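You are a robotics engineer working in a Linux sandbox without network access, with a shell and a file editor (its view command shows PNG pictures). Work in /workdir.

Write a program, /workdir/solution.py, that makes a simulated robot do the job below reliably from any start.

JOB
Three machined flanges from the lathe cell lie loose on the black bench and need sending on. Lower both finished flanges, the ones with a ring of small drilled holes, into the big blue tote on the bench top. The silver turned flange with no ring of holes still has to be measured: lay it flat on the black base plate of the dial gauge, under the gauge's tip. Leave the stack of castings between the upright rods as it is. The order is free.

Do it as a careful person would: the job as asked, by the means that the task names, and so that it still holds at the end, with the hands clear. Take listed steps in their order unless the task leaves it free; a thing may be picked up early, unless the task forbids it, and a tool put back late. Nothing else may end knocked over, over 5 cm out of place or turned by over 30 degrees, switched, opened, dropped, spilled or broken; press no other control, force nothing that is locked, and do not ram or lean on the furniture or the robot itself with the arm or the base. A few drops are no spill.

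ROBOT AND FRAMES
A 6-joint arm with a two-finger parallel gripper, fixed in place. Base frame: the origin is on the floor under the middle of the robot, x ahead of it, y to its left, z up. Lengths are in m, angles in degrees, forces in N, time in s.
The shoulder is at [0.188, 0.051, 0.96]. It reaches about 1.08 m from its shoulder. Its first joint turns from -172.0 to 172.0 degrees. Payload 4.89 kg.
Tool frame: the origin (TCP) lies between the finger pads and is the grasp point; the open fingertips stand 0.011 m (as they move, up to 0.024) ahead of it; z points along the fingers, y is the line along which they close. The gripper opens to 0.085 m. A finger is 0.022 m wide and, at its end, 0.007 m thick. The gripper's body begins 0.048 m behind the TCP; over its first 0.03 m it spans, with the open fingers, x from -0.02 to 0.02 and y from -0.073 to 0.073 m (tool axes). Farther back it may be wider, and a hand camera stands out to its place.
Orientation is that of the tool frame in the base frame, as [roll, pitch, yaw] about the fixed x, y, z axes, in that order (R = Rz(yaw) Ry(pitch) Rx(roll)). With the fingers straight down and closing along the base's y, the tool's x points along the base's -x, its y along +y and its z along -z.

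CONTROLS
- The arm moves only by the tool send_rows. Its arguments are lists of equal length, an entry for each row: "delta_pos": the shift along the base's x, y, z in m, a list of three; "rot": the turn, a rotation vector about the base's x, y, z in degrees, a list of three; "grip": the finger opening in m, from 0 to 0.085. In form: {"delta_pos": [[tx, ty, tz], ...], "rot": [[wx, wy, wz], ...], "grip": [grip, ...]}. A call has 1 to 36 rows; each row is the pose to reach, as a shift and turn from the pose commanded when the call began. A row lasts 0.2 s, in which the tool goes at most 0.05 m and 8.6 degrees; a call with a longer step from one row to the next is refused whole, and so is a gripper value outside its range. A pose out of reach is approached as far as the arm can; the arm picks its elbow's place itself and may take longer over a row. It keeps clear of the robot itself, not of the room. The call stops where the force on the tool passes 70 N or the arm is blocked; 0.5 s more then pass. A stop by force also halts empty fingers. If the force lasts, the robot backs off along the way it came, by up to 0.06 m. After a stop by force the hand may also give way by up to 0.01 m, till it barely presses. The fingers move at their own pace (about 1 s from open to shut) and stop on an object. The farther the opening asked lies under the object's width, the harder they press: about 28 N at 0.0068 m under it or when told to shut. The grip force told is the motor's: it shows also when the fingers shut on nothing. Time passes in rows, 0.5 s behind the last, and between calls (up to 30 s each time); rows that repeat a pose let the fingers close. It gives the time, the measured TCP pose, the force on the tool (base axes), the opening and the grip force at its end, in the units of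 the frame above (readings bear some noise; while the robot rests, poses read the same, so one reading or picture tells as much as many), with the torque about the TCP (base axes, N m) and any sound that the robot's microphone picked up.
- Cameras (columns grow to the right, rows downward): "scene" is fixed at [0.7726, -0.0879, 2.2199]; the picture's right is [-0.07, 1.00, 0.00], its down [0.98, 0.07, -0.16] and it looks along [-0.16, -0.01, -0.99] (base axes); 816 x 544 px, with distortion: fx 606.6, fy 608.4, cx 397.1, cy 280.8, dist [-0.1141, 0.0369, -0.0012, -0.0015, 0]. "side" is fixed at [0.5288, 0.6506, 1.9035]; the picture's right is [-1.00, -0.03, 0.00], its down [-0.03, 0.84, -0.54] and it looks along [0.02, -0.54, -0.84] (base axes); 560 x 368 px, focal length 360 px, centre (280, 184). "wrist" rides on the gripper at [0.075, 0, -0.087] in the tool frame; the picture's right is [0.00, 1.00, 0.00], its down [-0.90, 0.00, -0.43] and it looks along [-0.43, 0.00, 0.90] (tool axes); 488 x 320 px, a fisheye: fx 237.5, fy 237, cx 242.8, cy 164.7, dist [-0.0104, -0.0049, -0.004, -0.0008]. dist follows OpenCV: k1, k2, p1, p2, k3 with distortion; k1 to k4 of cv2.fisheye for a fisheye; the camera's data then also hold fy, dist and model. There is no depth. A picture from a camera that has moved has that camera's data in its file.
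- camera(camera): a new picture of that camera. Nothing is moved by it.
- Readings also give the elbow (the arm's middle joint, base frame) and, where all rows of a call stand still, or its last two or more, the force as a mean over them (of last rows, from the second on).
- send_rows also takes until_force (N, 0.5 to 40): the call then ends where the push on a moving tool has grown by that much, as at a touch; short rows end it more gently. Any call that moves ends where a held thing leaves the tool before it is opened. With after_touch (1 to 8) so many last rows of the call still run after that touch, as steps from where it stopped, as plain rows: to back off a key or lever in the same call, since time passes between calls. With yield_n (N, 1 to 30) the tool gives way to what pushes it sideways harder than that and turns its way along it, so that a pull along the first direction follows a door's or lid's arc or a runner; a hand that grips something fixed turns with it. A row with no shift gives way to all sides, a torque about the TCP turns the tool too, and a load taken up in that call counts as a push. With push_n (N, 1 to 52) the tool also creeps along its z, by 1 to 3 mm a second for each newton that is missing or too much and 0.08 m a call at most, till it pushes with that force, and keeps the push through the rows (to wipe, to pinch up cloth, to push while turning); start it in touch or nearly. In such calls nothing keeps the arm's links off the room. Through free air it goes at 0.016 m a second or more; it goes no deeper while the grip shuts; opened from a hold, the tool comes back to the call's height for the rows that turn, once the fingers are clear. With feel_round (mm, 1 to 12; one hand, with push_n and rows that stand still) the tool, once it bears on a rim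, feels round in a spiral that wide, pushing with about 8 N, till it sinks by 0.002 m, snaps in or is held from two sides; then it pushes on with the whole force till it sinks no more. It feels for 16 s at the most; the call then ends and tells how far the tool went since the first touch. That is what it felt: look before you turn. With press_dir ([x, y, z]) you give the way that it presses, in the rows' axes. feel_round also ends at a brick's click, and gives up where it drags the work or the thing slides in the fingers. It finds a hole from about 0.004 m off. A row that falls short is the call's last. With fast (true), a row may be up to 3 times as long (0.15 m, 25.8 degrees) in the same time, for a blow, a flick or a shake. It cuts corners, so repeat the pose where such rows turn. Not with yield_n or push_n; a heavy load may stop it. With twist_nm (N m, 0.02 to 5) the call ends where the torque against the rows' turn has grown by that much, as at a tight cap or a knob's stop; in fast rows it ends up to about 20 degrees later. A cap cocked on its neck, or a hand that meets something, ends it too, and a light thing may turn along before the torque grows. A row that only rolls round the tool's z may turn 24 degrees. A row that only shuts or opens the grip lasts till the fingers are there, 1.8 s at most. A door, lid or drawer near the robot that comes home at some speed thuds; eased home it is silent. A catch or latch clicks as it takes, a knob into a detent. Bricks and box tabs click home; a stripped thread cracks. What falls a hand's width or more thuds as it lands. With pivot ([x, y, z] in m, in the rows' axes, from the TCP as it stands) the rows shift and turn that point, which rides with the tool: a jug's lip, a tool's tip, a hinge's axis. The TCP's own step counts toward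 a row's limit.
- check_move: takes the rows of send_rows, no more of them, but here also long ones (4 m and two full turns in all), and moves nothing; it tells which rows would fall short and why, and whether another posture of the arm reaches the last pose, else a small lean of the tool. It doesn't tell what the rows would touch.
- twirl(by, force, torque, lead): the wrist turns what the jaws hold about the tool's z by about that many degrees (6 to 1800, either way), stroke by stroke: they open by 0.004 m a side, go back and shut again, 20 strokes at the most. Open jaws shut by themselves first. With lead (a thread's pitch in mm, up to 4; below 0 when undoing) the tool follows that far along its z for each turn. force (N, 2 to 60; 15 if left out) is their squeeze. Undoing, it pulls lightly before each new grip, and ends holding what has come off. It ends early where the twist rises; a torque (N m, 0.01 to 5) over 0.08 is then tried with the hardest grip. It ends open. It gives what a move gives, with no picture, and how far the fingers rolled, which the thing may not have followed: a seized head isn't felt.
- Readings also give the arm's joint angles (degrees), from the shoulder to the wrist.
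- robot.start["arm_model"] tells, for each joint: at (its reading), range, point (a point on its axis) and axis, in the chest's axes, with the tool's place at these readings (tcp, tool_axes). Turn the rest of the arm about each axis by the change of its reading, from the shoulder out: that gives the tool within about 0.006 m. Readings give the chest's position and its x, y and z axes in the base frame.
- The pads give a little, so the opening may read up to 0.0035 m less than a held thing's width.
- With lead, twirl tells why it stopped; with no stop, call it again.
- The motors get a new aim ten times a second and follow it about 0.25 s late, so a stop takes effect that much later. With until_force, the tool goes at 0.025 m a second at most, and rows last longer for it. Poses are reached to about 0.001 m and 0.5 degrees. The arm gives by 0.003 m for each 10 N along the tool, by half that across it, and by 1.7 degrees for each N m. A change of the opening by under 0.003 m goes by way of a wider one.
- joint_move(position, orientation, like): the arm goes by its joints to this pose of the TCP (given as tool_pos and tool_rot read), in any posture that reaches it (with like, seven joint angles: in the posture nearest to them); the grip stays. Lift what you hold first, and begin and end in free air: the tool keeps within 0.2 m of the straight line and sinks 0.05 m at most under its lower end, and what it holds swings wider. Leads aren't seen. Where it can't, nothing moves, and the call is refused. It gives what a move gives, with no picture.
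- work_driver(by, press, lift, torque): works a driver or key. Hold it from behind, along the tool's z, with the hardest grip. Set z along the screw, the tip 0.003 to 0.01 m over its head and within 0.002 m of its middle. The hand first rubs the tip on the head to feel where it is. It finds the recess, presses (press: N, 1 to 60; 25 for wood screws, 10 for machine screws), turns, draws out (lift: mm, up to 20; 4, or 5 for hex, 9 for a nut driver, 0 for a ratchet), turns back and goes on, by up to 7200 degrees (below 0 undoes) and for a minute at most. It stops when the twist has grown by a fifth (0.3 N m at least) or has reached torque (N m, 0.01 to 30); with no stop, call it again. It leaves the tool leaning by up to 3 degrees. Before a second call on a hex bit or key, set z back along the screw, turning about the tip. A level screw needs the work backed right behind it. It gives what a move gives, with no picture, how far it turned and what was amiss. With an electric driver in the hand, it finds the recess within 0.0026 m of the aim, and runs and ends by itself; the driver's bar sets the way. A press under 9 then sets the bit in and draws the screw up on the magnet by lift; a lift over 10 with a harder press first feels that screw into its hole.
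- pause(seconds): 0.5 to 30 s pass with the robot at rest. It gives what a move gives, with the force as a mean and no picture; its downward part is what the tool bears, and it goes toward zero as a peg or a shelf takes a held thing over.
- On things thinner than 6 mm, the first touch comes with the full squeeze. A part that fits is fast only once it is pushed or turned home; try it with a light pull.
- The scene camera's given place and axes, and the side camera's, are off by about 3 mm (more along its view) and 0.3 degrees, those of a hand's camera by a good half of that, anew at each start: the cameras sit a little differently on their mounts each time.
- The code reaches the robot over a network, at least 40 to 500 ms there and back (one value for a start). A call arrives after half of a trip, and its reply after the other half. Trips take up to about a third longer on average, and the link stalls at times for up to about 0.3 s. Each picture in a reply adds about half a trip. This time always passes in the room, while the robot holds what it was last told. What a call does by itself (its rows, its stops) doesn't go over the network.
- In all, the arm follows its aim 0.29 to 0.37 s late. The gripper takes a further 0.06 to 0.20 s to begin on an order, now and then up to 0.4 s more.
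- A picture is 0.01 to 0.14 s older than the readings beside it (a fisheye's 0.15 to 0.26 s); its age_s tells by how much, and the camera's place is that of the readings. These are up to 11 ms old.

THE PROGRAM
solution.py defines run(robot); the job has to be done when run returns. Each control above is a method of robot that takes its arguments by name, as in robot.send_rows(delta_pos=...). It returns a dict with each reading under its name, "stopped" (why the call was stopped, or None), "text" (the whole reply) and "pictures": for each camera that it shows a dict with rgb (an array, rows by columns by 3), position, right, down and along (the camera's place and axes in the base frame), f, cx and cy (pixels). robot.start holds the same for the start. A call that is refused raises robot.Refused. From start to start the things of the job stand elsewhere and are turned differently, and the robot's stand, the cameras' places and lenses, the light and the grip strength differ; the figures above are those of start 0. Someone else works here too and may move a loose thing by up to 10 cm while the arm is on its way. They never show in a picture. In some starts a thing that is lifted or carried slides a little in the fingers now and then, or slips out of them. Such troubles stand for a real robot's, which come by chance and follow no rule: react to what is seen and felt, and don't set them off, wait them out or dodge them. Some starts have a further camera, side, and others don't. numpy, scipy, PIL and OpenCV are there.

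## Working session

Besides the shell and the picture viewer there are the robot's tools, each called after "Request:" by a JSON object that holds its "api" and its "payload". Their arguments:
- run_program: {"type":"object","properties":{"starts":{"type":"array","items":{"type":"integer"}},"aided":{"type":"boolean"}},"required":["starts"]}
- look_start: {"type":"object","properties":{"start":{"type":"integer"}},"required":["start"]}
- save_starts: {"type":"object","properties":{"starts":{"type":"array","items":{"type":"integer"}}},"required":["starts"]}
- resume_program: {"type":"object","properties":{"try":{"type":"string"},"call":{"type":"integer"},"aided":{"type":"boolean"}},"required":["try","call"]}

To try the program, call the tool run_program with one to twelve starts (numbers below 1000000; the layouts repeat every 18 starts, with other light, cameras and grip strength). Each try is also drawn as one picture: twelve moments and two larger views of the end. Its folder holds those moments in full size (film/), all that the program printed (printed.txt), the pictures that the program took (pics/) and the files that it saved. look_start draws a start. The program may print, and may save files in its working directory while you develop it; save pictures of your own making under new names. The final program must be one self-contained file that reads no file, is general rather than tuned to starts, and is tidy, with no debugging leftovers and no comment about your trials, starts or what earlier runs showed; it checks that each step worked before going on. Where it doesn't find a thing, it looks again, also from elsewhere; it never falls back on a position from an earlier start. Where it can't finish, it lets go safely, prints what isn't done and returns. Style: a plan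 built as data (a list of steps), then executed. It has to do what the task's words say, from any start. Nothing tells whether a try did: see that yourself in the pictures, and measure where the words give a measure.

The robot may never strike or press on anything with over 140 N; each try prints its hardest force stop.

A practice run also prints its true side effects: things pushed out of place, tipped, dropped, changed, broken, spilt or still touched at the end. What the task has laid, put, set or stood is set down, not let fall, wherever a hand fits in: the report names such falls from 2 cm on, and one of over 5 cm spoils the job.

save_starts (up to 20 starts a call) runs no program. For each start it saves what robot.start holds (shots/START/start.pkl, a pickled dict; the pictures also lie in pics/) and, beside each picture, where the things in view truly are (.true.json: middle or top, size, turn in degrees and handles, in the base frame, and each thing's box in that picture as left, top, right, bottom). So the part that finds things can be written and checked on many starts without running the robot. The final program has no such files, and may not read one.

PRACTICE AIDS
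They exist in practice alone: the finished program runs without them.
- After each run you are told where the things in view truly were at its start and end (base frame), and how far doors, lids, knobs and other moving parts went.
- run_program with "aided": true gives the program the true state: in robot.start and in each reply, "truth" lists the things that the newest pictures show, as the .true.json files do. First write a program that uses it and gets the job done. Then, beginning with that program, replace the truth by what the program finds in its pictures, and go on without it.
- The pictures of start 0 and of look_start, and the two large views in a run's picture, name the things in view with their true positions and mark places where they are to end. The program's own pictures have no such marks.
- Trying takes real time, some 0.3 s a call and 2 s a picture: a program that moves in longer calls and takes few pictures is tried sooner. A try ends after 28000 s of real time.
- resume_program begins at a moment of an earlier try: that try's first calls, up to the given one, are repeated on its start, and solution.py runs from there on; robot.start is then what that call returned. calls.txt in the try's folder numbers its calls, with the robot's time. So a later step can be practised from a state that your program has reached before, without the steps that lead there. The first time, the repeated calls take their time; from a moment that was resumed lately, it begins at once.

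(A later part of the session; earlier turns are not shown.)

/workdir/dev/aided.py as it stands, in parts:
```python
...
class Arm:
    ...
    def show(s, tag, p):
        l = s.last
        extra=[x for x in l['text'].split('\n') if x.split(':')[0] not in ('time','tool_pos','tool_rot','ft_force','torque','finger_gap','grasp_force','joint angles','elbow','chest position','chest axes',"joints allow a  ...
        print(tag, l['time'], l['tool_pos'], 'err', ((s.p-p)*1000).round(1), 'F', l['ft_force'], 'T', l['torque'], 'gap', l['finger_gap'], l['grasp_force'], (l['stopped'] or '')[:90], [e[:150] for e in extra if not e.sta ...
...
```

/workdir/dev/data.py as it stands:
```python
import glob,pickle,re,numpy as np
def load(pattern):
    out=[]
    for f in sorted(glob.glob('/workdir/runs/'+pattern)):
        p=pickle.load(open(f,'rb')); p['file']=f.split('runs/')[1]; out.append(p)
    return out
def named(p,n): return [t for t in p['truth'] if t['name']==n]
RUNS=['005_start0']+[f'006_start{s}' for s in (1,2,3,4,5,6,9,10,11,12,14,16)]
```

View /workdir/pics/z.png

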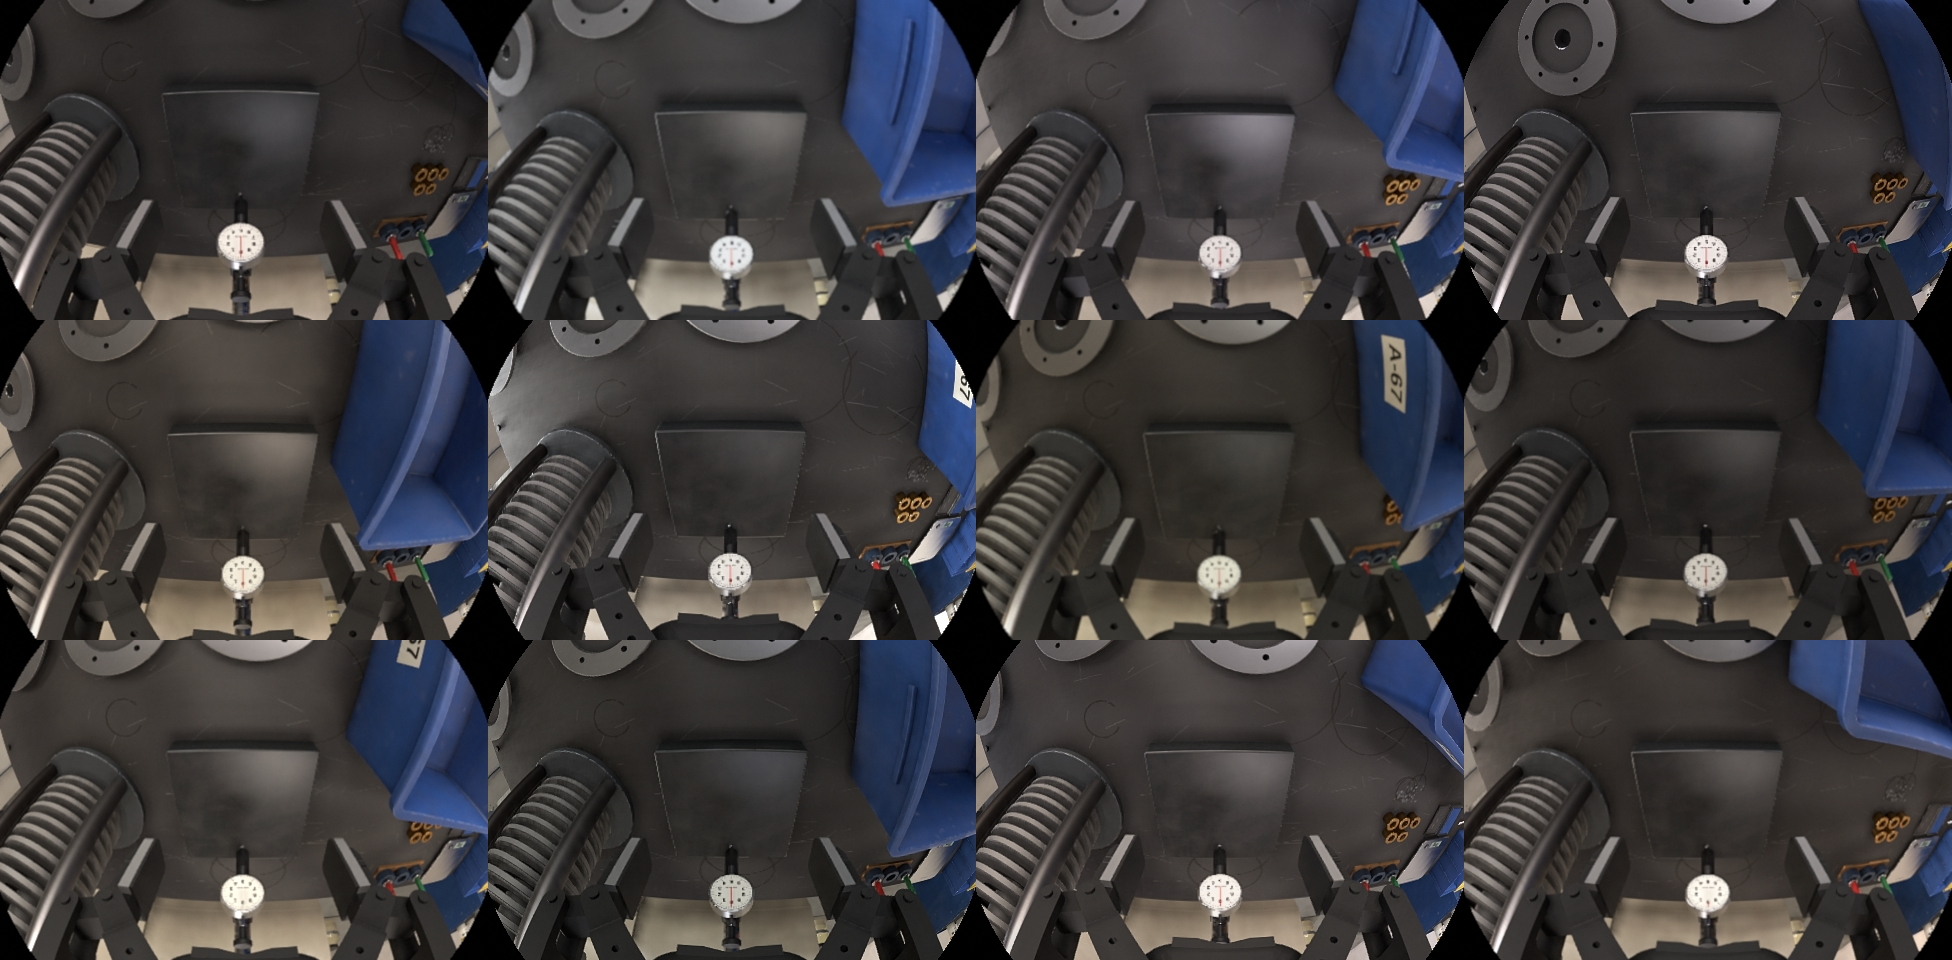

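View /workdir/pics/z2.png

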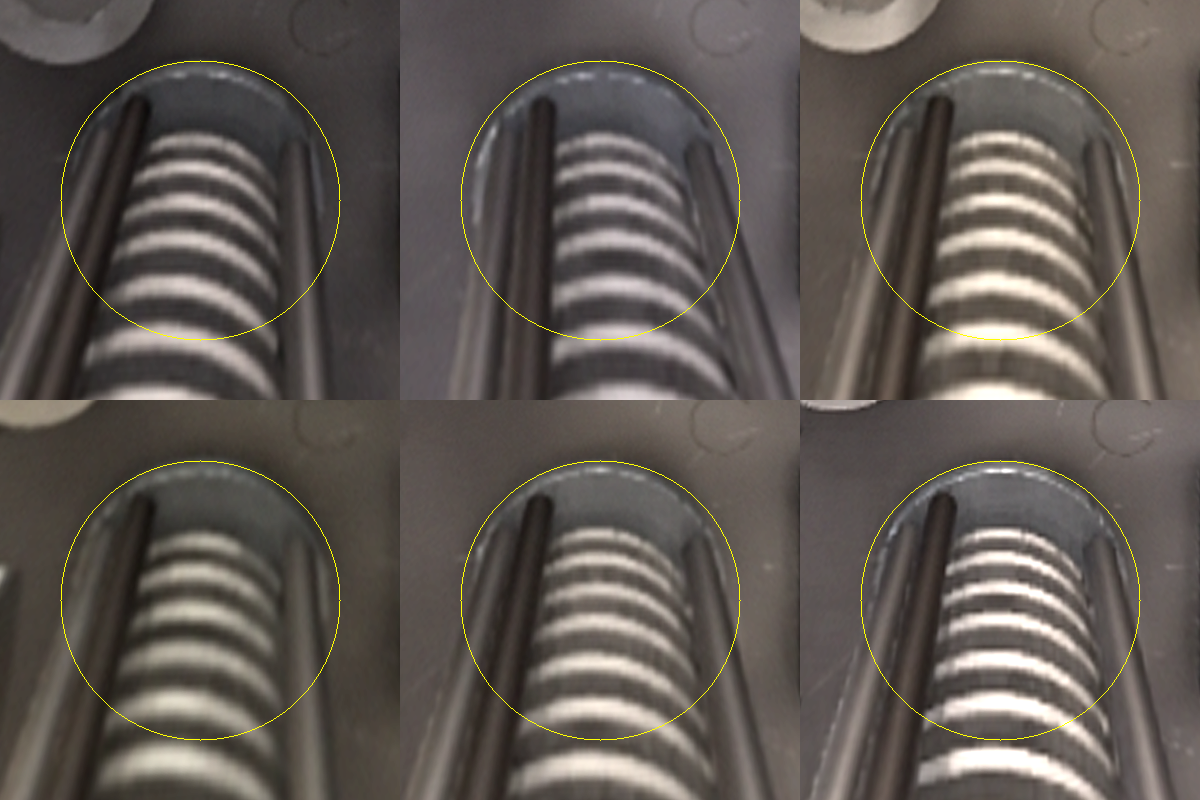

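```bash
cd /workdir/dev; cat > p0_head.py <<'E'
"""Sorts three flanges: the drilled ones go into the blue tote, the plain one under the dial gauge.

A flange is wider than the gripper opens, so it is held with one finger in its bore and the
other on its outer edge. Lengths are in metres and angles in degrees, in the base frame.
"""
from dataclasses import dataclass, field

import cv2
import numpy as np
from scipy.optimize import least_squares
from scipy.spatial.transform import Rotation

# Sizes of the bench and of the things on it.
BENCH_Z = 0.85
BENCH_AREA = ((0.35, 1.15), (-0.90, 0.70))      # x and y ranges that are searched
FLANGE_R, RECESS_R, BORE_R, HUB_R = 0.090, 0.056, 0.015, 0.032
FLANGE_H, DISC_H, RECESS_DEPTH = 0.032, 0.010, 0.006
HOLE_RING_R, HOLE_COUNT = 0.070, 6
TOTE_HALF = np.array([0.200, 0.150])
TOTE_INNER_HALF = np.array([0.188, 0.138])
TOTE_RIM_Z, TOTE_FLOOR_Z = BENCH_Z + 0.180, BENCH_Z + 0.004
PLATE_Z = BENCH_Z + 0.040
PLATE_FRONT, PLATE_BACK, PLATE_HALF_WIDTH = 0.145, -0.085, 0.110    # from the dial's face
DIAL_Z, DIAL_R = PLATE_Z + 0.129, 0.027
TIP_AHEAD, POST_AHEAD = -0.010, -0.065                              # from the dial's face
STACK_R, CASTING_PITCH, CASTING_RIM_Z = 0.130, 0.026, BENCH_Z + 0.042

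UP = np.array([0.0, 0.0, 1.0])


class Setback(Exception):
    """A step did not work out; the bench has to be looked over again."""


def heading(angle):
    """Level unit vector(s) at this angle from the x axis."""
    a = np.radians(angle)
    return np.stack([np.cos(a), np.sin(a), np.zeros_like(a)], -1)


def bearing(vector):
    return float(np.degrees(np.arctan2(vector[1], vector[0])))


def at_height(point, z):
    return np.array([point[0], point[1], z])


def level_distance(a, b):
    return np.linalg.norm((np.asarray(a) - np.asarray(b))[..., :2], axis=-1)


def swing(start, end):
    """The least rotation that takes one unit vector to another."""
    axis = np.cross(start, end)
    size = np.linalg.norm(axis)
    return Rotation.from_rotvec(axis / max(size, 1e-12) * np.arctan2(size, np.dot(start, end)))


def grid(*ranges):
    return np.stack(np.meshgrid(*ranges, indexing="ij"), -1).reshape(-1, len(ranges))


def span(half, step):
    n = int(round(half / step))
    return np.arange(-n, n + 1) * step


# ------------------------------------------------------------------ things

@dataclass
class Flange:
    """centre is the middle of the upper face, axis is that face's normal."""
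    centre: np.ndarray
    axis: np.ndarray = field(default_factory=UP.copy)
    drilled: bool = False

    @property
    def tilt(self):
        return float(np.degrees(np.arccos(min(1.0, self.axis[2]))))

    def moved(self, rotation, shift):
        return Flange(rotation.apply(self.centre) + shift, rotation.apply(self.axis), self.drilled)


@dataclass
class Tote:
    """centre is the middle of the rim, yaw is the direction of the long sides."""
    centre: np.ndarray
    yaw: float

    @property
    def axes(self):
        return heading(np.array([self.yaw, self.yaw + 90.0]))

    def local(self, points):
        return (np.asarray(points) - self.centre) @ self.axes.T

    def outside(self, points, half=TOTE_HALF):
        """Level distance from the outline; negative inside."""
        q = np.abs(self.local(points)) - half
        return np.linalg.norm(np.maximum(q, 0), axis=-1) + np.minimum(q.max(-1), 0)


@dataclass
class Gauge:
    """dial is the middle of the dial's face, yaw is the way that it faces."""
    dial: np.ndarray
    yaw: float

    def ahead(self, distance, z=PLATE_Z):
        return at_height(self.dial + distance * heading(self.yaw), z)

    @property
    def seat(self):
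        """Where a flange's hub stands when the tip is on the middle of its ring."""
        return self.ahead(TIP_AHEAD + HOLE_RING_R)

    def off_plate(self, points):
        plate = Tote(self.ahead((PLATE_FRONT + PLATE_BACK) / 2), self.yaw)
        return plate.outside(points, np.array([(PLATE_FRONT - PLATE_BACK) / 2, PLATE_HALF_WIDTH]))


E
cat > p1_vision.py <<'E'
# ------------------------------------------------------------------ pictures

class View:
    """One picture with its camera model. hand is (position, rotation, gap) for the wrist camera."""

    def __init__(self, picture, hand=None, mount=np.zeros(6)):
        self.hand = hand
        self.given = (np.array(picture["position"], float),
                      np.array([picture[k] for k in ("right", "down", "along")], float))
        self.focal = np.array([picture["f"], picture.get("fy", picture["f"])], float)
        self.middle = np.array([picture["cx"], picture["cy"]], float)
        self.fisheye = picture.get("model") == "fisheye"
        self.dist = np.array(picture.get("dist", np.zeros(5)), float)
        self.remount(mount)

        rgb = np.asarray(picture["rgb"], np.float32)
        smooth = cv2.GaussianBlur(rgb, (0, 0), 0.6)
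        hidden = self._hidden(rgb)
        self.grey = np.where(hidden, np.nan, np.log(smooth.mean(2) + 8)).astype(np.float32)
        blue = (smooth[..., 2] - smooth[..., :2].mean(2)) / (smooth.max(2) + 10)
        self.blue = np.where(hidden, np.nan, blue).astype(np.float32)

    def remount(self, mount):
        """Corrects the given camera pose by a shift and a turn in the camera's own axes."""
        origin, axes = self.given
        self.origin = origin + mount[:3] @ axes
        self.axes = Rotation.from_rotvec(mount[3:]).as_matrix() @ axes

    def _hidden(self, rgb):
        """Pixels outside the lens circle or behind the gripper."""
        mask = np.zeros(rgb.shape[:2], np.uint8)
        if self.fisheye:
            _, labels = cv2.connectedComponents((cv2.medianBlur(rgb.max(2), 3) < 6).astype(np.uint8))
            for corner in {labels[0, 0], labels[0, -1], labels[-1, 0], labels[-1, -1]} - {0}:
                mask[labels == corner] = 1
            mask = cv2.dilate(mask, np.ones((7, 7), np.uint8))
        if self.hand is not None:
            position, rotation, gap = self.hand
            boxes = [((-0.04, 0.04), (-0.04, 0.04), (-0.09, -0.070))]
            for s in (-1, 1):
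                boxes += [((-0.013, 0.013), (s * (gap / 2 - 0.002), s * (gap / 2 + 0.012)), (-0.03, 0.015)),
                          ((-0.021, 0.021), (s * (gap / 2 - 0.002), s * (gap / 2 + 0.032)), (-0.08, -0.028)),
                          ((-0.021, 0.021), (s * 0.012, s * gap / 2), (-0.08, -0.045))]
            for box in boxes:
                corners = rotation.apply(grid(*(np.linspace(*side, 3) for side in box))) + position
                cv2.fillConvexPoly(mask, cv2.convexHull(self.project(corners).round().astype(np.int32)), 1)
        return mask > 0

    def project(self, points):
        q = (points - self.origin) @ self.axes.T
        depth = np.maximum(q[..., 2], 1e-4)
        x, y = q[..., 0] / depth, q[..., 1] / depth
        r2 = x * x + y * y
        k = self.dist
        if self.fisheye:
            r = np.sqrt(r2) + 1e-12
            t = np.arctan(r)
            scale = t * np.polyval([k[3], k[2], k[1], k[0], 1], t * t) / r
            x, y = x * scale, y * scale
        else:
            scale = np.polyval([k[4], k[1], k[0], 1], np.minimum(r2, 2.0))
            x, y = (x * scale + 2 * k[2] * x * y + k[3] * (r2 + 2 * x * x),
                    y * scale + 2 * k[3] * x * y + k[2] * (r2 + 2 * y * y))
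        return np.clip(np.stack([x, y], -1) * self.focal + self.middle, -1e4, 1e4)

    def sample(self, channel, points):
        """The channel's values where these points show; nan where they don't."""
        pixels = self.project(points).astype(np.float32).reshape(-1, 2)
        count = len(pixels)
        pixels = np.pad(pixels, ((0, -count % 1024), (0, 0))).reshape(-1, 1024, 2)
        values = cv2.remap(channel, pixels, None, cv2.INTER_LINEAR, borderValue=np.nan)
        return values.ravel()[:count].reshape(points.shape[:-1])

    def contrast(self, channel, points, outward, reach, full):
        """How much higher the channel is inside these edge points than outside, from -1 to 1."""
        step = self.sample(channel, points - reach * outward) - self.sample(channel, points + reach * outward)
        return np.clip(step / full, -1, 1)

    def edges(self, channel, points, outward, reach, least):
        """Looks along outward for the steepest fall; gives the edge points and which were found."""
        pixel = np.linalg.norm(points - self.origin, axis=-1).mean() / self.focal[0]
        offsets = span(reach + pixel, pixel / 4)
        profile = self.sample(channel, points[:, None] + offsets[:, None] * outward[:, None])
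        fall = profile[:, :-8] - profile[:, 8:]
        seen = np.isfinite(fall).all(1)
        fall = np.nan_to_num(fall)
        peak = fall.max(1, keepdims=True)
        best = fall.argmax(1)[:, None]
        index = np.arange(fall.shape[1])
        weight = np.maximum(fall - 0.6 * peak, 0) * (np.abs(index - best) <= 6) + 1e-9
        offset = (weight * offsets[4:-4]).sum(1) / weight.sum(1)
        found = seen & (peak[:, 0] > least) & (best[:, 0] > 0) & (best[:, 0] < index[-1])
        return points + offset[:, None] * outward, found, seen


def support(values, least_share=0.5):
    """Mean over the last axis; what is unseen beyond this share counts as no support."""
    seen = np.isfinite(values).sum(-1)
    return np.nansum(values, -1) / np.maximum(seen, least_share * values.shape[-1])


def bench_points(step, z):
    (x0, x1), (y0, y1) = BENCH_AREA
    xs, ys = np.arange(x0, x1, step), np.arange(y0, y1, step)
    return grid(xs, ys, [z]).reshape(len(xs), len(ys), 3)


# ------------------------------------------------------------------ finding flanges

# The circles of a flange's upper face: radius, depth, and 1 if it is brighter inside.
RINGS = ((FLANGE_R, 0.0, 1), (RECESS_R, 0.0, -1))


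def ring_points(flange, radius, depth, count):
    outward = swing(UP, flange.axis).apply(heading(np.arange(count) * 360.0 / count))
    return flange.centre + radius * outward - depth * flange.axis, outward


def spot_flanges(view, z=BENCH_Z + FLANGE_H, least=0.3):
    """Level flanges at this height anywhere on the bench: a list of (score, centre)."""
    step = 0.002
    points = bench_points(step, z)
    top = cv2.GaussianBlur(view.sample(view.grey, points), (5, 5), 1.0)
    slope = np.stack(np.gradient(top))
    seen = np.isfinite(slope).all(0).astype(np.float32)
    slope = np.nan_to_num(slope / (np.hypot(*slope) + 0.02)).astype(np.float32)
    offsets = np.stack(np.meshgrid(*[span(FLANGE_R + 0.004, step)] * 2, indexing="ij"))
    distance = np.hypot(*offsets) + 1e-9
    scores = []
    for radius, _, sign in RINGS:
        ring = np.exp(-((distance - radius) / step) ** 2)
        ring /= ring.sum()
        total, share = 0, cv2.filter2D(seen, -1, ring, borderType=cv2.BORDER_CONSTANT)
        for part, offset in zip(slope, offsets):
            total -= sign * cv2.filter2D(part, -1, ring * offset / distance, borderType=cv2.BORDER_CONSTANT)
        scores.append(total / np.maximum(share, 0.65))
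    score = np.min(scores, 0)
    peaks = (score > least) & (score == cv2.dilate(score, np.ones((41, 41), np.uint8)))
    return sorted(zip(score[peaks], points[peaks]), key=lambda hit: -hit[0])


def search_flange(view, centres, axes, reach):
    """Of all these centres with all these axes, the flange that suits the picture best."""
    best = (-np.inf, None)
    for axis in axes:
        scores = []
        for radius, depth, sign in RINGS:
            points, outward = ring_points(Flange(np.zeros(3), axis), radius, depth, 36)
            scores.append(sign * support(view.contrast(view.grey, centres[:, None] + points, outward, reach, 0.2)))
        score = np.mean(scores, 0)
        if score.max() > best[0]:
            best = (score.max(), Flange(centres[score.argmax()], axis))
    return best[1]


def flange_edges(view, flange, reach):
    """Pixels on the flange's circles, the radius of each one, and the count of places looked at."""
    pixels, radii, looked = [], [], 0
    for radius, depth, sign in RINGS:
        points, outward = ring_points(flange, radius, depth, 120)
        hits, found, seen = view.edges(view.grey, points, sign * outward, reach, 0.04)
        pixels.append((hits[found] - view.origin) @ view.axes.T)
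        radii.append(np.full(found.sum(), radius))
        looked += seen.sum()
    return np.concatenate(pixels), np.concatenate(radii), looked


def flange_misfit(view, flange, sights, radii):
    """How far each line of sight passes from its circle, in pixels."""
    rays = sights @ view.axes
    length = ((flange.centre - view.origin) @ flange.axis) / (rays @ flange.axis)
    spoke = view.origin + length[:, None] * rays - flange.centre
    distance = np.linalg.norm(spoke, axis=1)
    return (distance - radii) / np.linalg.norm(sights, axis=1) * view.focal[0]


def fit_flange(view, guess, may_tilt=False):
    """Fits a flange to the edges near the guess. Gives it with the share of edges that agree."""
    def posed(p):
        axis = guess.axis + (np.array([p[3], p[4], 0.0]) if may_tilt else 0.0)
        return Flange(guess.centre + p[:3], axis / np.linalg.norm(axis), guess.drilled)

    p = np.zeros(5 if may_tilt else 3)
    for reach in (0.006, 0.003, 0.002):
        sights, radii, looked = flange_edges(view, posed(p), reach)
        if len(radii) < 40:
            return guess, 0.0
        fit = least_squares(lambda q: flange_misfit(view, posed(q), sights, radii), p,
                            loss="cauchy", f_scale=0.5, x_scale=0.01)
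        p = fit.x
    return posed(p), (np.abs(fit.fun) < 1.0).sum() / max(looked, 120)


def hole_evidence(view, flange):
    """How clearly evenly spaced spots on the ring differ from the metal round them."""
    count = 120
    points, outward = ring_points(flange, HOLE_RING_R, 0.0, count)
    along = np.cross(flange.axis, outward)
    around = [points + 0.009 * way for way in (outward, -outward, along, -along)]
    differences = []
    for channel in (view.grey, view.blue):
        step = np.array([view.sample(channel, p) for p in around]) - view.sample(channel, points)
        differences.append(np.maximum(step.min(0), (-step).min(0)))
    spots = np.clip(np.max(differences, 0) / 0.2, 0, 1)
    return support(spots.reshape(HOLE_COUNT, -1).T).max()


E
cat p0_head.py p1_vision.py > vis.py
cat > t4.py <<'E'
from data import *
from vis import *
from PIL import Image
import time
def mk(p,mount=np.zeros(6)):
    return View(p,(np.array(p['tool_pos']),Rotation.from_euler('xyz',p['tool_rot'],degrees=True),p['gap']) if p['cam']=='wrist' else None,mount)
if __name__=='__main__':
  ims=[]
  for pat in ('005_start0/p02*','005_start0/p26*','006_start5/p12*','006_start6/p07*'):
    p=load(pat)[0]; v=mk(p); im=p['rgb'].copy(); m=np.isnan(v.grey); im[m]=im[m]//2+np.array([90,0,0],np.uint8); ims.append(im)
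  Image.fromarray(np.vstack([np.hstack(ims[:2]),np.hstack(ims[2:])])).resize((1464,960)).save('../pics/z.png')
  t0=time.time()
  for r in RUNS:
    for p in load(r+'/p0[1-4]*'):
        v=mk(p); hits=spot_flanges(v,least=0.15)
        T=[np.array(t['centre']) for t in p['truth'] if t['name'][:3] in('dri','tur')]
        s=''
        for sc,c in hits[:5]:
            d=min(level_distance(c,t) for t in T); s+=f' {sc:.2f}'+(f'({d*1000:.0f})' if d<0.02 else '(X)')
        print(p['file'][4:22],p['cam'],len(T),s)
  print(time.time()-t0)
E
python3 t4.py
```

```text
start0/p01_survey. wrist 3  0.69(6) 0.69(7) 0.45(4) 0.32(X) 0.24(X)
start0/p02_survey. wrist 3  0.87(4) 0.69(6) 0.63(12) 0.44(X) 0.34(X)
start0/p03_survey. wrist 3  0.91(3) 0.85(3) 0.71(6) 0.36(X) 0.31(X)
start0/p04_survey. scene 3  0.90(5) 0.89(4) 0.85(6) 0.26(X) 0.20(X)
start1/p01_survey. wrist 3  0.77(3) 0.62(2) 0.50(6) 0.28(X) 0.24(X)
start1/p02_survey. wrist 3  0.89(2) 0.81(2) 0.79(3) 0.35(X) 0.29(X)
start1/p03_survey. wrist 3  0.91(0) 0.84(1) 0.82(2) 0.36(X) 0.33(X)
start1/p04_survey. scene 3  0.92(5) 0.90(6) 0.89(6) 0.23(X) 0.20(X)
start2/p01_survey. wrist 3  0.79(3) 0.72(3) 0.58(5) 0.35(X) 0.26(X)
start2/p02_survey. wrist 3  0.90(3) 0.83(2) 0.77(3) 0.22(X) 0.21(X)
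start2/p03_survey. wrist 3  0.91(2) 0.87(3) 0.77(3) 0.31(X) 0.30(X)
start2/p04_survey. scene 3  0.93(9) 0.90(9) 0.90(11) 0.22(X) 0.20(X)
start3/p01_survey. wrist 3  0.75(2) 0.73(4) 0.31(X) 0.31(X) 0.25(X)
start3/p02_survey. wrist 3  0.91(2) 0.76(3) 0.68(4) 0.24(X) 0.22(X)
start3/p03_survey. wrist 3  0.91(2) 0.86(2) 0.74(2) 0.26(X) 0.25(X)
start3/p04_survey. scene 3  0.90(2) 0.89(2) 0.77(4) 0.27(X) 0.26(X)
start4/p01_survey. wrist 3  0.64(3) 0.50(6) 0.46(4) 0.34(X) 0.26(X)
start4/p02_survey. wrist 3  0.90(1) 0.71(3) 0.55(5) 0.31(X) 0.29(X)
start4/p03_survey. wrist 3  0.92(0) 0.82(1) 0.67(3) 0.34(X) 0.30(X)
start4/p04_survey. scene 3  0.92(5) 0.91(4) 0.87(5) 0.25(X) 0.23(X)
start5/p01_survey. wrist 3  0.86(4) 0.84(3) 0.29(X) 0.25(X) 0.25(X)
start5/p02_survey. wrist 3  0.86(5) 0.83(4) 0.81(3) 0.35(X) 0.30(X)
start5/p03_survey. wrist 3  0.88(5) 0.87(4) 0.80(3) 0.33(X) 0.28(X)
start5/p04_survey. scene 3  0.92(6) 0.90(4) 0.88(4) 0.26(X) 0.21(X)
start6/p01_survey. wrist 3  0.77(4) 0.39(2) 0.35(8) 0.28(X) 0.23(X)
start6/p02_survey. wrist 3  0.88(2) 0.70(3) 0.69(7) 0.26(X) 0.26(X)
start6/p03_survey. wrist 3  0.89(1) 0.82(2) 0.76(4) 0.26(X) 0.26(X)
start6/p04_survey. scene 3  0.90(5) 0.88(7) 0.68(10) 0.20(X) 0.19(X)
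start9/p01_survey. wrist 3  0.77(5) 0.76(4) 0.61(5) 0.33(X) 0.30(X)
start9/p02_survey. wrist 3  0.91(5) 0.81(4) 0.70(6) 0.29(X) 0.28(X)
start9/p03_survey. wrist 3  0.89(6) 0.78(6) 0.69(7) 0.33(X) 0.29(X)
start9/p04_survey. scene 3  0.90(9) 0.87(6) 0.84(7) 0.29(X) 0.25(X)
start10/p01_survey wrist 3  0.64(5) 0.63(6) 0.29(X) 0.28(X) 0.24(X)
start10/p02_survey wrist 3  0.90(2) 0.79(3) 0.65(4) 0.40(X) 0.37(X)
start10/p03_survey wrist 3  0.91(4) 0.85(3) 0.84(4) 0.35(X) 0.30(X)
start10/p04_survey scene 3  0.93(8) 0.92(9) 0.91(7) 0.22(X) 0.22(X)
start11/p01_survey wrist 3  0.82(4) 0.80(5) 0.36(2) 0.27(X) 0.27(X)
start11/p02_survey wrist 3  0.92(4) 0.88(4) 0.78(4) 0.30(X) 0.25(X)
start11/p03_survey wrist 3  0.92(4) 0.83(4) 0.81(6) 0.33(X) 0.32(X)
start11/p04_survey scene 3  0.90(5) 0.89(6) 0.81(7) 0.25(X) 0.24(X)
start12/p01_survey wrist 3  0.79(4) 0.77(8) 0.36(X) 0.28(X) 0.28(X)
start12/p02_survey wrist 3  0.91(1) 0.80(3) 0.73(7) 0.37(X) 0.36(X)
start12/p03_survey wrist 3  0.90(1) 0.83(1) 0.67(4) 0.38(X) 0.33(X)
start12/p04_survey scene 3  0.89(7) 0.58(10) 0.33(X) 0.28(6) 0.27(X)
start14/p01_survey wrist 3  0.79(4) 0.75(2) 0.28(X) 0.28(X) 0.28(X)
start14/p02_survey wrist 3  0.89(2) 0.75(4) 0.73(4) 0.28(X) 0.24(X)
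start14/p03_survey wrist 3  0.90(2) 0.73(4) 0.65(5) 0.24(X) 0.24(X)
start14/p04_survey scene 3  0.84(5) 0.83(5) 0.82(6) 0.24(X) 0.21(X)
start16/p01_survey wrist 3  0.82(6) 0.79(5) 0.31(X) 0.25(X) 0.25(X)
start16/p02_survey wrist 3  0.91(4) 0.81(4) 0.78(5) 0.28(X) 0.26(X)
start16/p03_survey wrist 3  0.92(3) 0.84(4) 0.83(2) 0.28(X) 0.25(X)
start16/p04_survey scene 3  0.90(4) 0.90(4) 0.88(6) 0.21(X) 0.21(X)
15.182616233825684
```

View /workdir/pics/z.png

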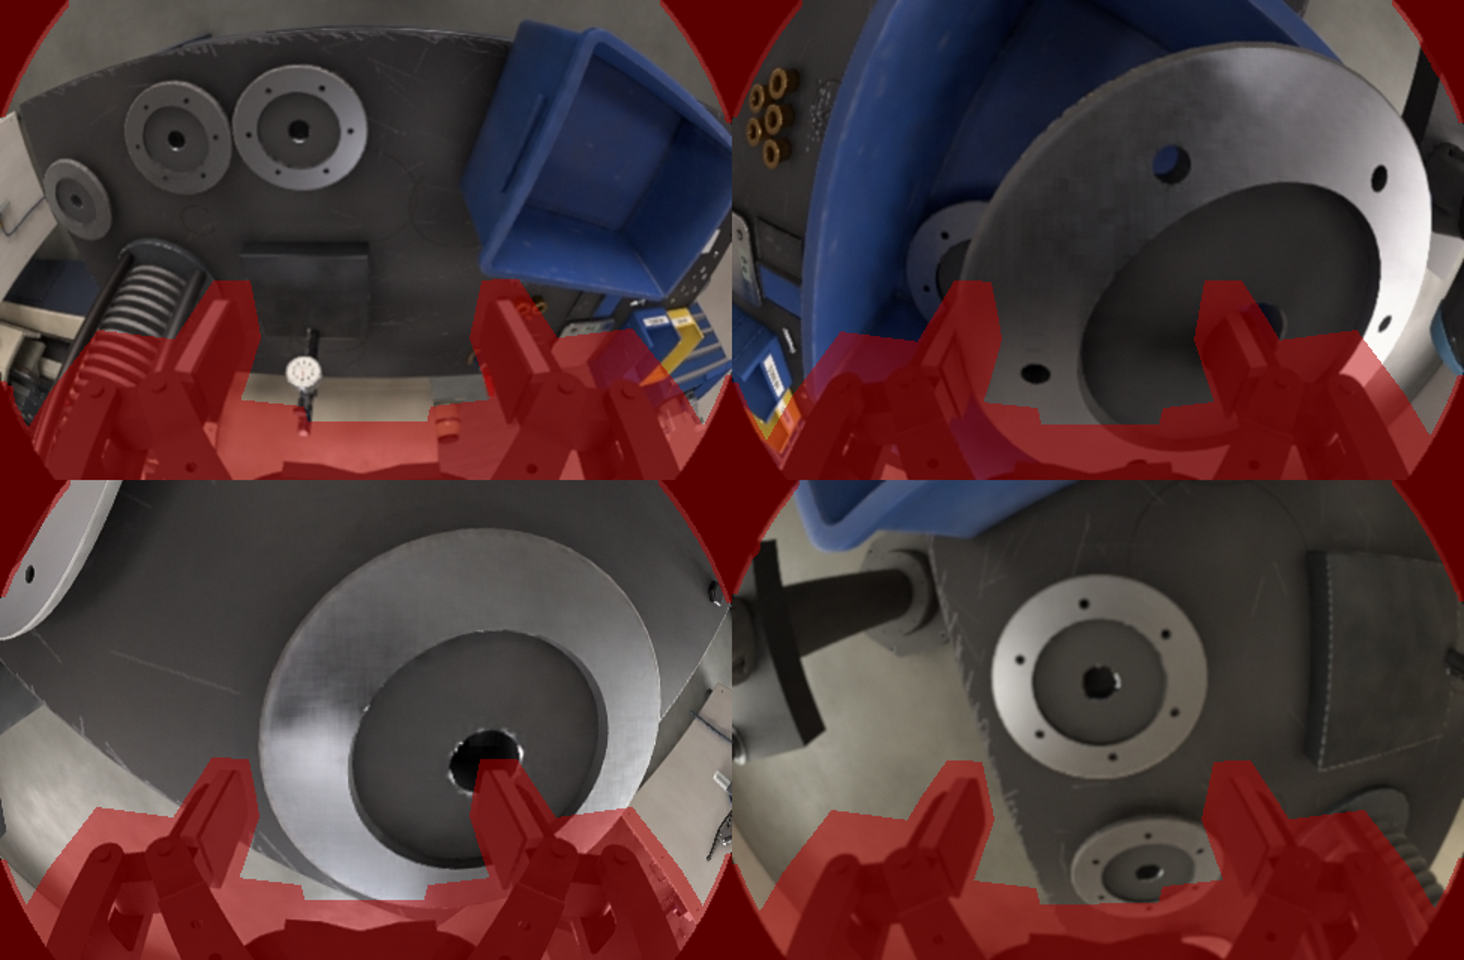

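```bash
cd /workdir/dev; python3 - <<'E'
s=open('p1_vision.py').read()
s=s.replace("(-0.09, -0.070))]","(-0.09, -0.077))]").replace("(-0.08, -0.028)),","(-0.08, -0.034)),").replace("(-0.08, -0.045))]","(-0.08, -0.055))]").replace("(-0.03, 0.015)),","(-0.04, 0.014)),")
s+='''def calibrate_mount(views, flange):
    """The wrist camera's mounting error, from views of one level flange with the hand turned."""
    usual = np.array([0.002] * 3 + [np.radians(0.2)] * 3)
    edges = []
    for view in views:
        seen, quality = fit_flange(view, flange)
        if quality < 0.5:
            return None
        edges.append(flange_edges(view, seen, 0.002)[:2])

    def misfit(p):
        posed = Flange(flange.centre + [p[6], p[7], 0.0])
        parts = [0.7 * p[:6] / usual]
        for view, (sights, radii) in zip(views, edges):
            view.remount(p[:6])
            parts.append(flange_misfit(view, posed, sights, radii))
        return np.concatenate(parts)

    rough = least_squares(misfit, np.zeros(8), x_scale=0.003)
    fit = least_squares(misfit, rough.x, loss="soft_l1", f_scale=0.7, x_scale=0.003)
    plausible = np.median(np.abs(fit.fun)) < 0.5 and np.all(np.abs(fit.x[:6]) < 5 * usual)
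    return fit.x[:6] if plausible else None


'''
open('p1_vision.py','w').write(s)
E
cat p0_head.py p1_vision.py > vis.py
cat > t5.py <<'E'
from t4 import *
np.set_printoptions(precision=1,suppress=True,linewidth=200)
def truthf(p):
    T=[t for t in p['truth'] if t['name'][:3] in('dri','tur')]
    t=min(T,key=lambda t:level_distance(t['centre'],p['tool_pos'])); return np.array(t['centre'])+[0,0,0.016],t
mounts={}
for r in RUNS:
    ps=load(r+'/*calib*'); ps=[p for p in ps if p['cam']=='wrist']
    c,_=truthf(ps[0])
    m=calibrate_mount([mk(p) for p in ps],Flange(c+[0.002,-0.002,0])); mounts[r]=m
    print(r,'mount',m[:3]*1000,np.degrees(m[3:]).round(2)*10)
    s=''
    for p in (ps[:1]+load(r+'/*mid*')+load(r+'/*low*'))[:4]:
        c,t=truthf(p); v=mk(p,m)
        f,q=fit_flange(v,Flange(c+[0.002,0.002,0])); f2,q2=fit_flange(v,f,True)
        s+=f"  {t['name'][:3]} {(f.centre-c)*1000} q{q:.2f} t{f2.tilt:.1f} h{hole_evidence(v,f):.2f} |"
    print(s)
pickle.dump(mounts,open('mounts.pkl','wb'))
E
python3 t5.py
```

```text
005_start0 mount [ 1.  -0.5  2.6] [ 0.5 -1.1 -0.3]
  dri [ 0.1 -0.3  0.7] q0.92 t0.5 h1.00 |  dri [ 0.5 -0.7 -0.5] q0.99 t0.3 h1.00 |  dri [ 0.8 -0.5 -0.2] q0.95 t0.3 h1.00 |  dri [ 0.4 -0.1 -0. ] q1.00 t0.6 h1.00 |
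006_start1 mount [-0.7  0.5  2.5] [-0.4 -0.3 -0.3]
  dri [-0.2  0.   0.5] q0.95 t0.2 h1.00 |  dri [ 0.2  0.1 -0.5] q0.77 t0.8 h1.00 |  tur [-0.2  0.4 -0. ] q0.72 t0.7 h0.03 |  tur [ 0.1 -0.2 -0.6] q0.94 t0.3 h0.02 |
006_start2 mount [-0.1 -0.6 -3.3] [-0.7  1.1  0.4]
  dri [ 0.6 -0.3  0.3] q1.00 t0.4 h1.00 |  dri [ 1.1 -0.5 -0.3] q0.88 t0.3 h1.00 |  tur [ 0.9 -0.6  0.3] q0.90 t0.1 h0.01 |  tur [ 0.7 -0.5  1. ] q0.97 t0.7 h0.01 |
006_start3 mount [ 0.7  0.8 -1. ] [0.7 0.3 0.3]
  dri [-0.1  0.4  0.2] q0.98 t0.0 h1.00 |  dri [0.  0.5 0.5] q0.91 t0.2 h1.00 |  tur [0.3 0.7 0.7] q0.86 t0.1 h0.02 |  tur [ 0.4 -0.2  0.8] q0.83 t0.2 h0.11 |
006_start4 mount [ 0.5 -1.4 -0. ] [0.2 0.4 0.3]
  dri [-0.7  0.   0.5] q1.00 t0.2 h1.00 |  dri [-0.  -0.4 -0.2] q0.82 t0.4 h1.00 |  tur [-0.7  0.1  0.6] q0.86 t0.8 h0.01 |  tur [-0.8 -0.6  0.9] q0.85 t0.4 h0.02 |
006_start5 mount [ 1.4  1.9 -1.9] [1.8 0.2 0.3]
  dri [-0.4 -1.2  0.4] q0.99 t0.7 h1.00 |  dri [-0.6 -0.5  0.7] q0.85 t0.5 h1.00 |  tur [-0.3 -0.2  0.7] q0.80 t0.4 h0.02 |  tur [-0.2 -0.9  0.3] q0.89 t0.2 h0.03 |
006_start6 mount [-1.6  0.2  0.2] [ 0.   0.  -0.2]
  dri [-0.6  0.   0.5] q0.93 t0.5 h1.00 |  dri [ 0.2 -0.4 -0.8] q0.80 t0.2 h1.00 |  tur [-0.4 -0.1 -0.4] q0.75 t0.0 h0.02 |  tur [ 0.   0.1 -0.3] q1.00 t0.6 h0.04 |
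006_start9 mount [ 3.  -0.1 -2. ] [ 0.2 -1.  -0.1]
  dri [-0.2 -0.2  0.7] q0.97 t0.1 h1.00 |  dri [ 0.7 -0.4 -0.8] q0.86 t0.6 h1.00 |  tur [ 0.1 -0.3  0.1] q0.72 t0.4 h0.03 |  tur [ 0.2 -0.8 -0. ] q0.92 t0.3 h0.02 |
006_start10 mount [0.1 0.8 2.5] [ 0.5 -0.  -0. ]
  dri [-0.3 -0.6  0.4] q1.00 t0.0 h1.00 |  dri [-0.  -0.7  0.7] q0.90 t0.2 h1.00 |  tur [-0.4 -0.4  0.7] q0.90 t0.3 h0.02 |  tur [-0.2 -1.2  0.5] q0.85 t0.3 h0.02 |
006_start11 mount [1.  0.6 2.2] [ 2.  -0.7 -0.1]
  dri [-0.3  0.8 -0. ] q1.00 t0.0 h1.00 |  dri [0.3 0.5 0. ] q0.91 t0.2 h1.00 |  tur [-0.1  1.   0.7] q0.89 t0.3 h0.02 |  tur [0.  0.  0.4] q0.88 t0.1 h0.02 |
006_start12 mount [-0.6  1.5 -1.1] [0.8 1.4 0.5]
  dri [ 0.4 -0.7  0.5] q0.99 t0.4 h1.00 |  dri [ 0.6 -0.7  0.6] q0.85 t0.2 h1.00 |  tur [ 0.2 -0.4  0.6] q0.82 t0.3 h0.01 |  tur [ 0.6 -1.1  0.7] q0.85 t0.1 h0.06 |
006_start14 mount [-0.3 -0.7  0.7] [ 2.8 -1.4 -0.6]
  dri [-0.6 -0.2  0.4] q0.85 t0.3 h1.00 |  dri [-0.6  0.1 -0. ] q0.76 t0.3 h1.00 |  tur [-1.   0.7  0.4] q0.74 t0.2 h0.02 |  tur [-0.3  0.6 -0.3] q0.87 t0.1 h0.05 |
006_start16 mount [ 1.6 -0.5  3.5] [0.8 0.6 0.5]
  dri [ 0.3 -1.1  0.4] q1.00 t0.3 h1.00 |  dri [ 0.4 -0.8  0.7] q0.91 t0.3 h1.00 |  tur [ 0.  -0.7  0.7] q0.91 t0.0 h0.02 |  tur [ 0.2 -0.8  0.4] q0.87 t0.1 h0.02 |
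```

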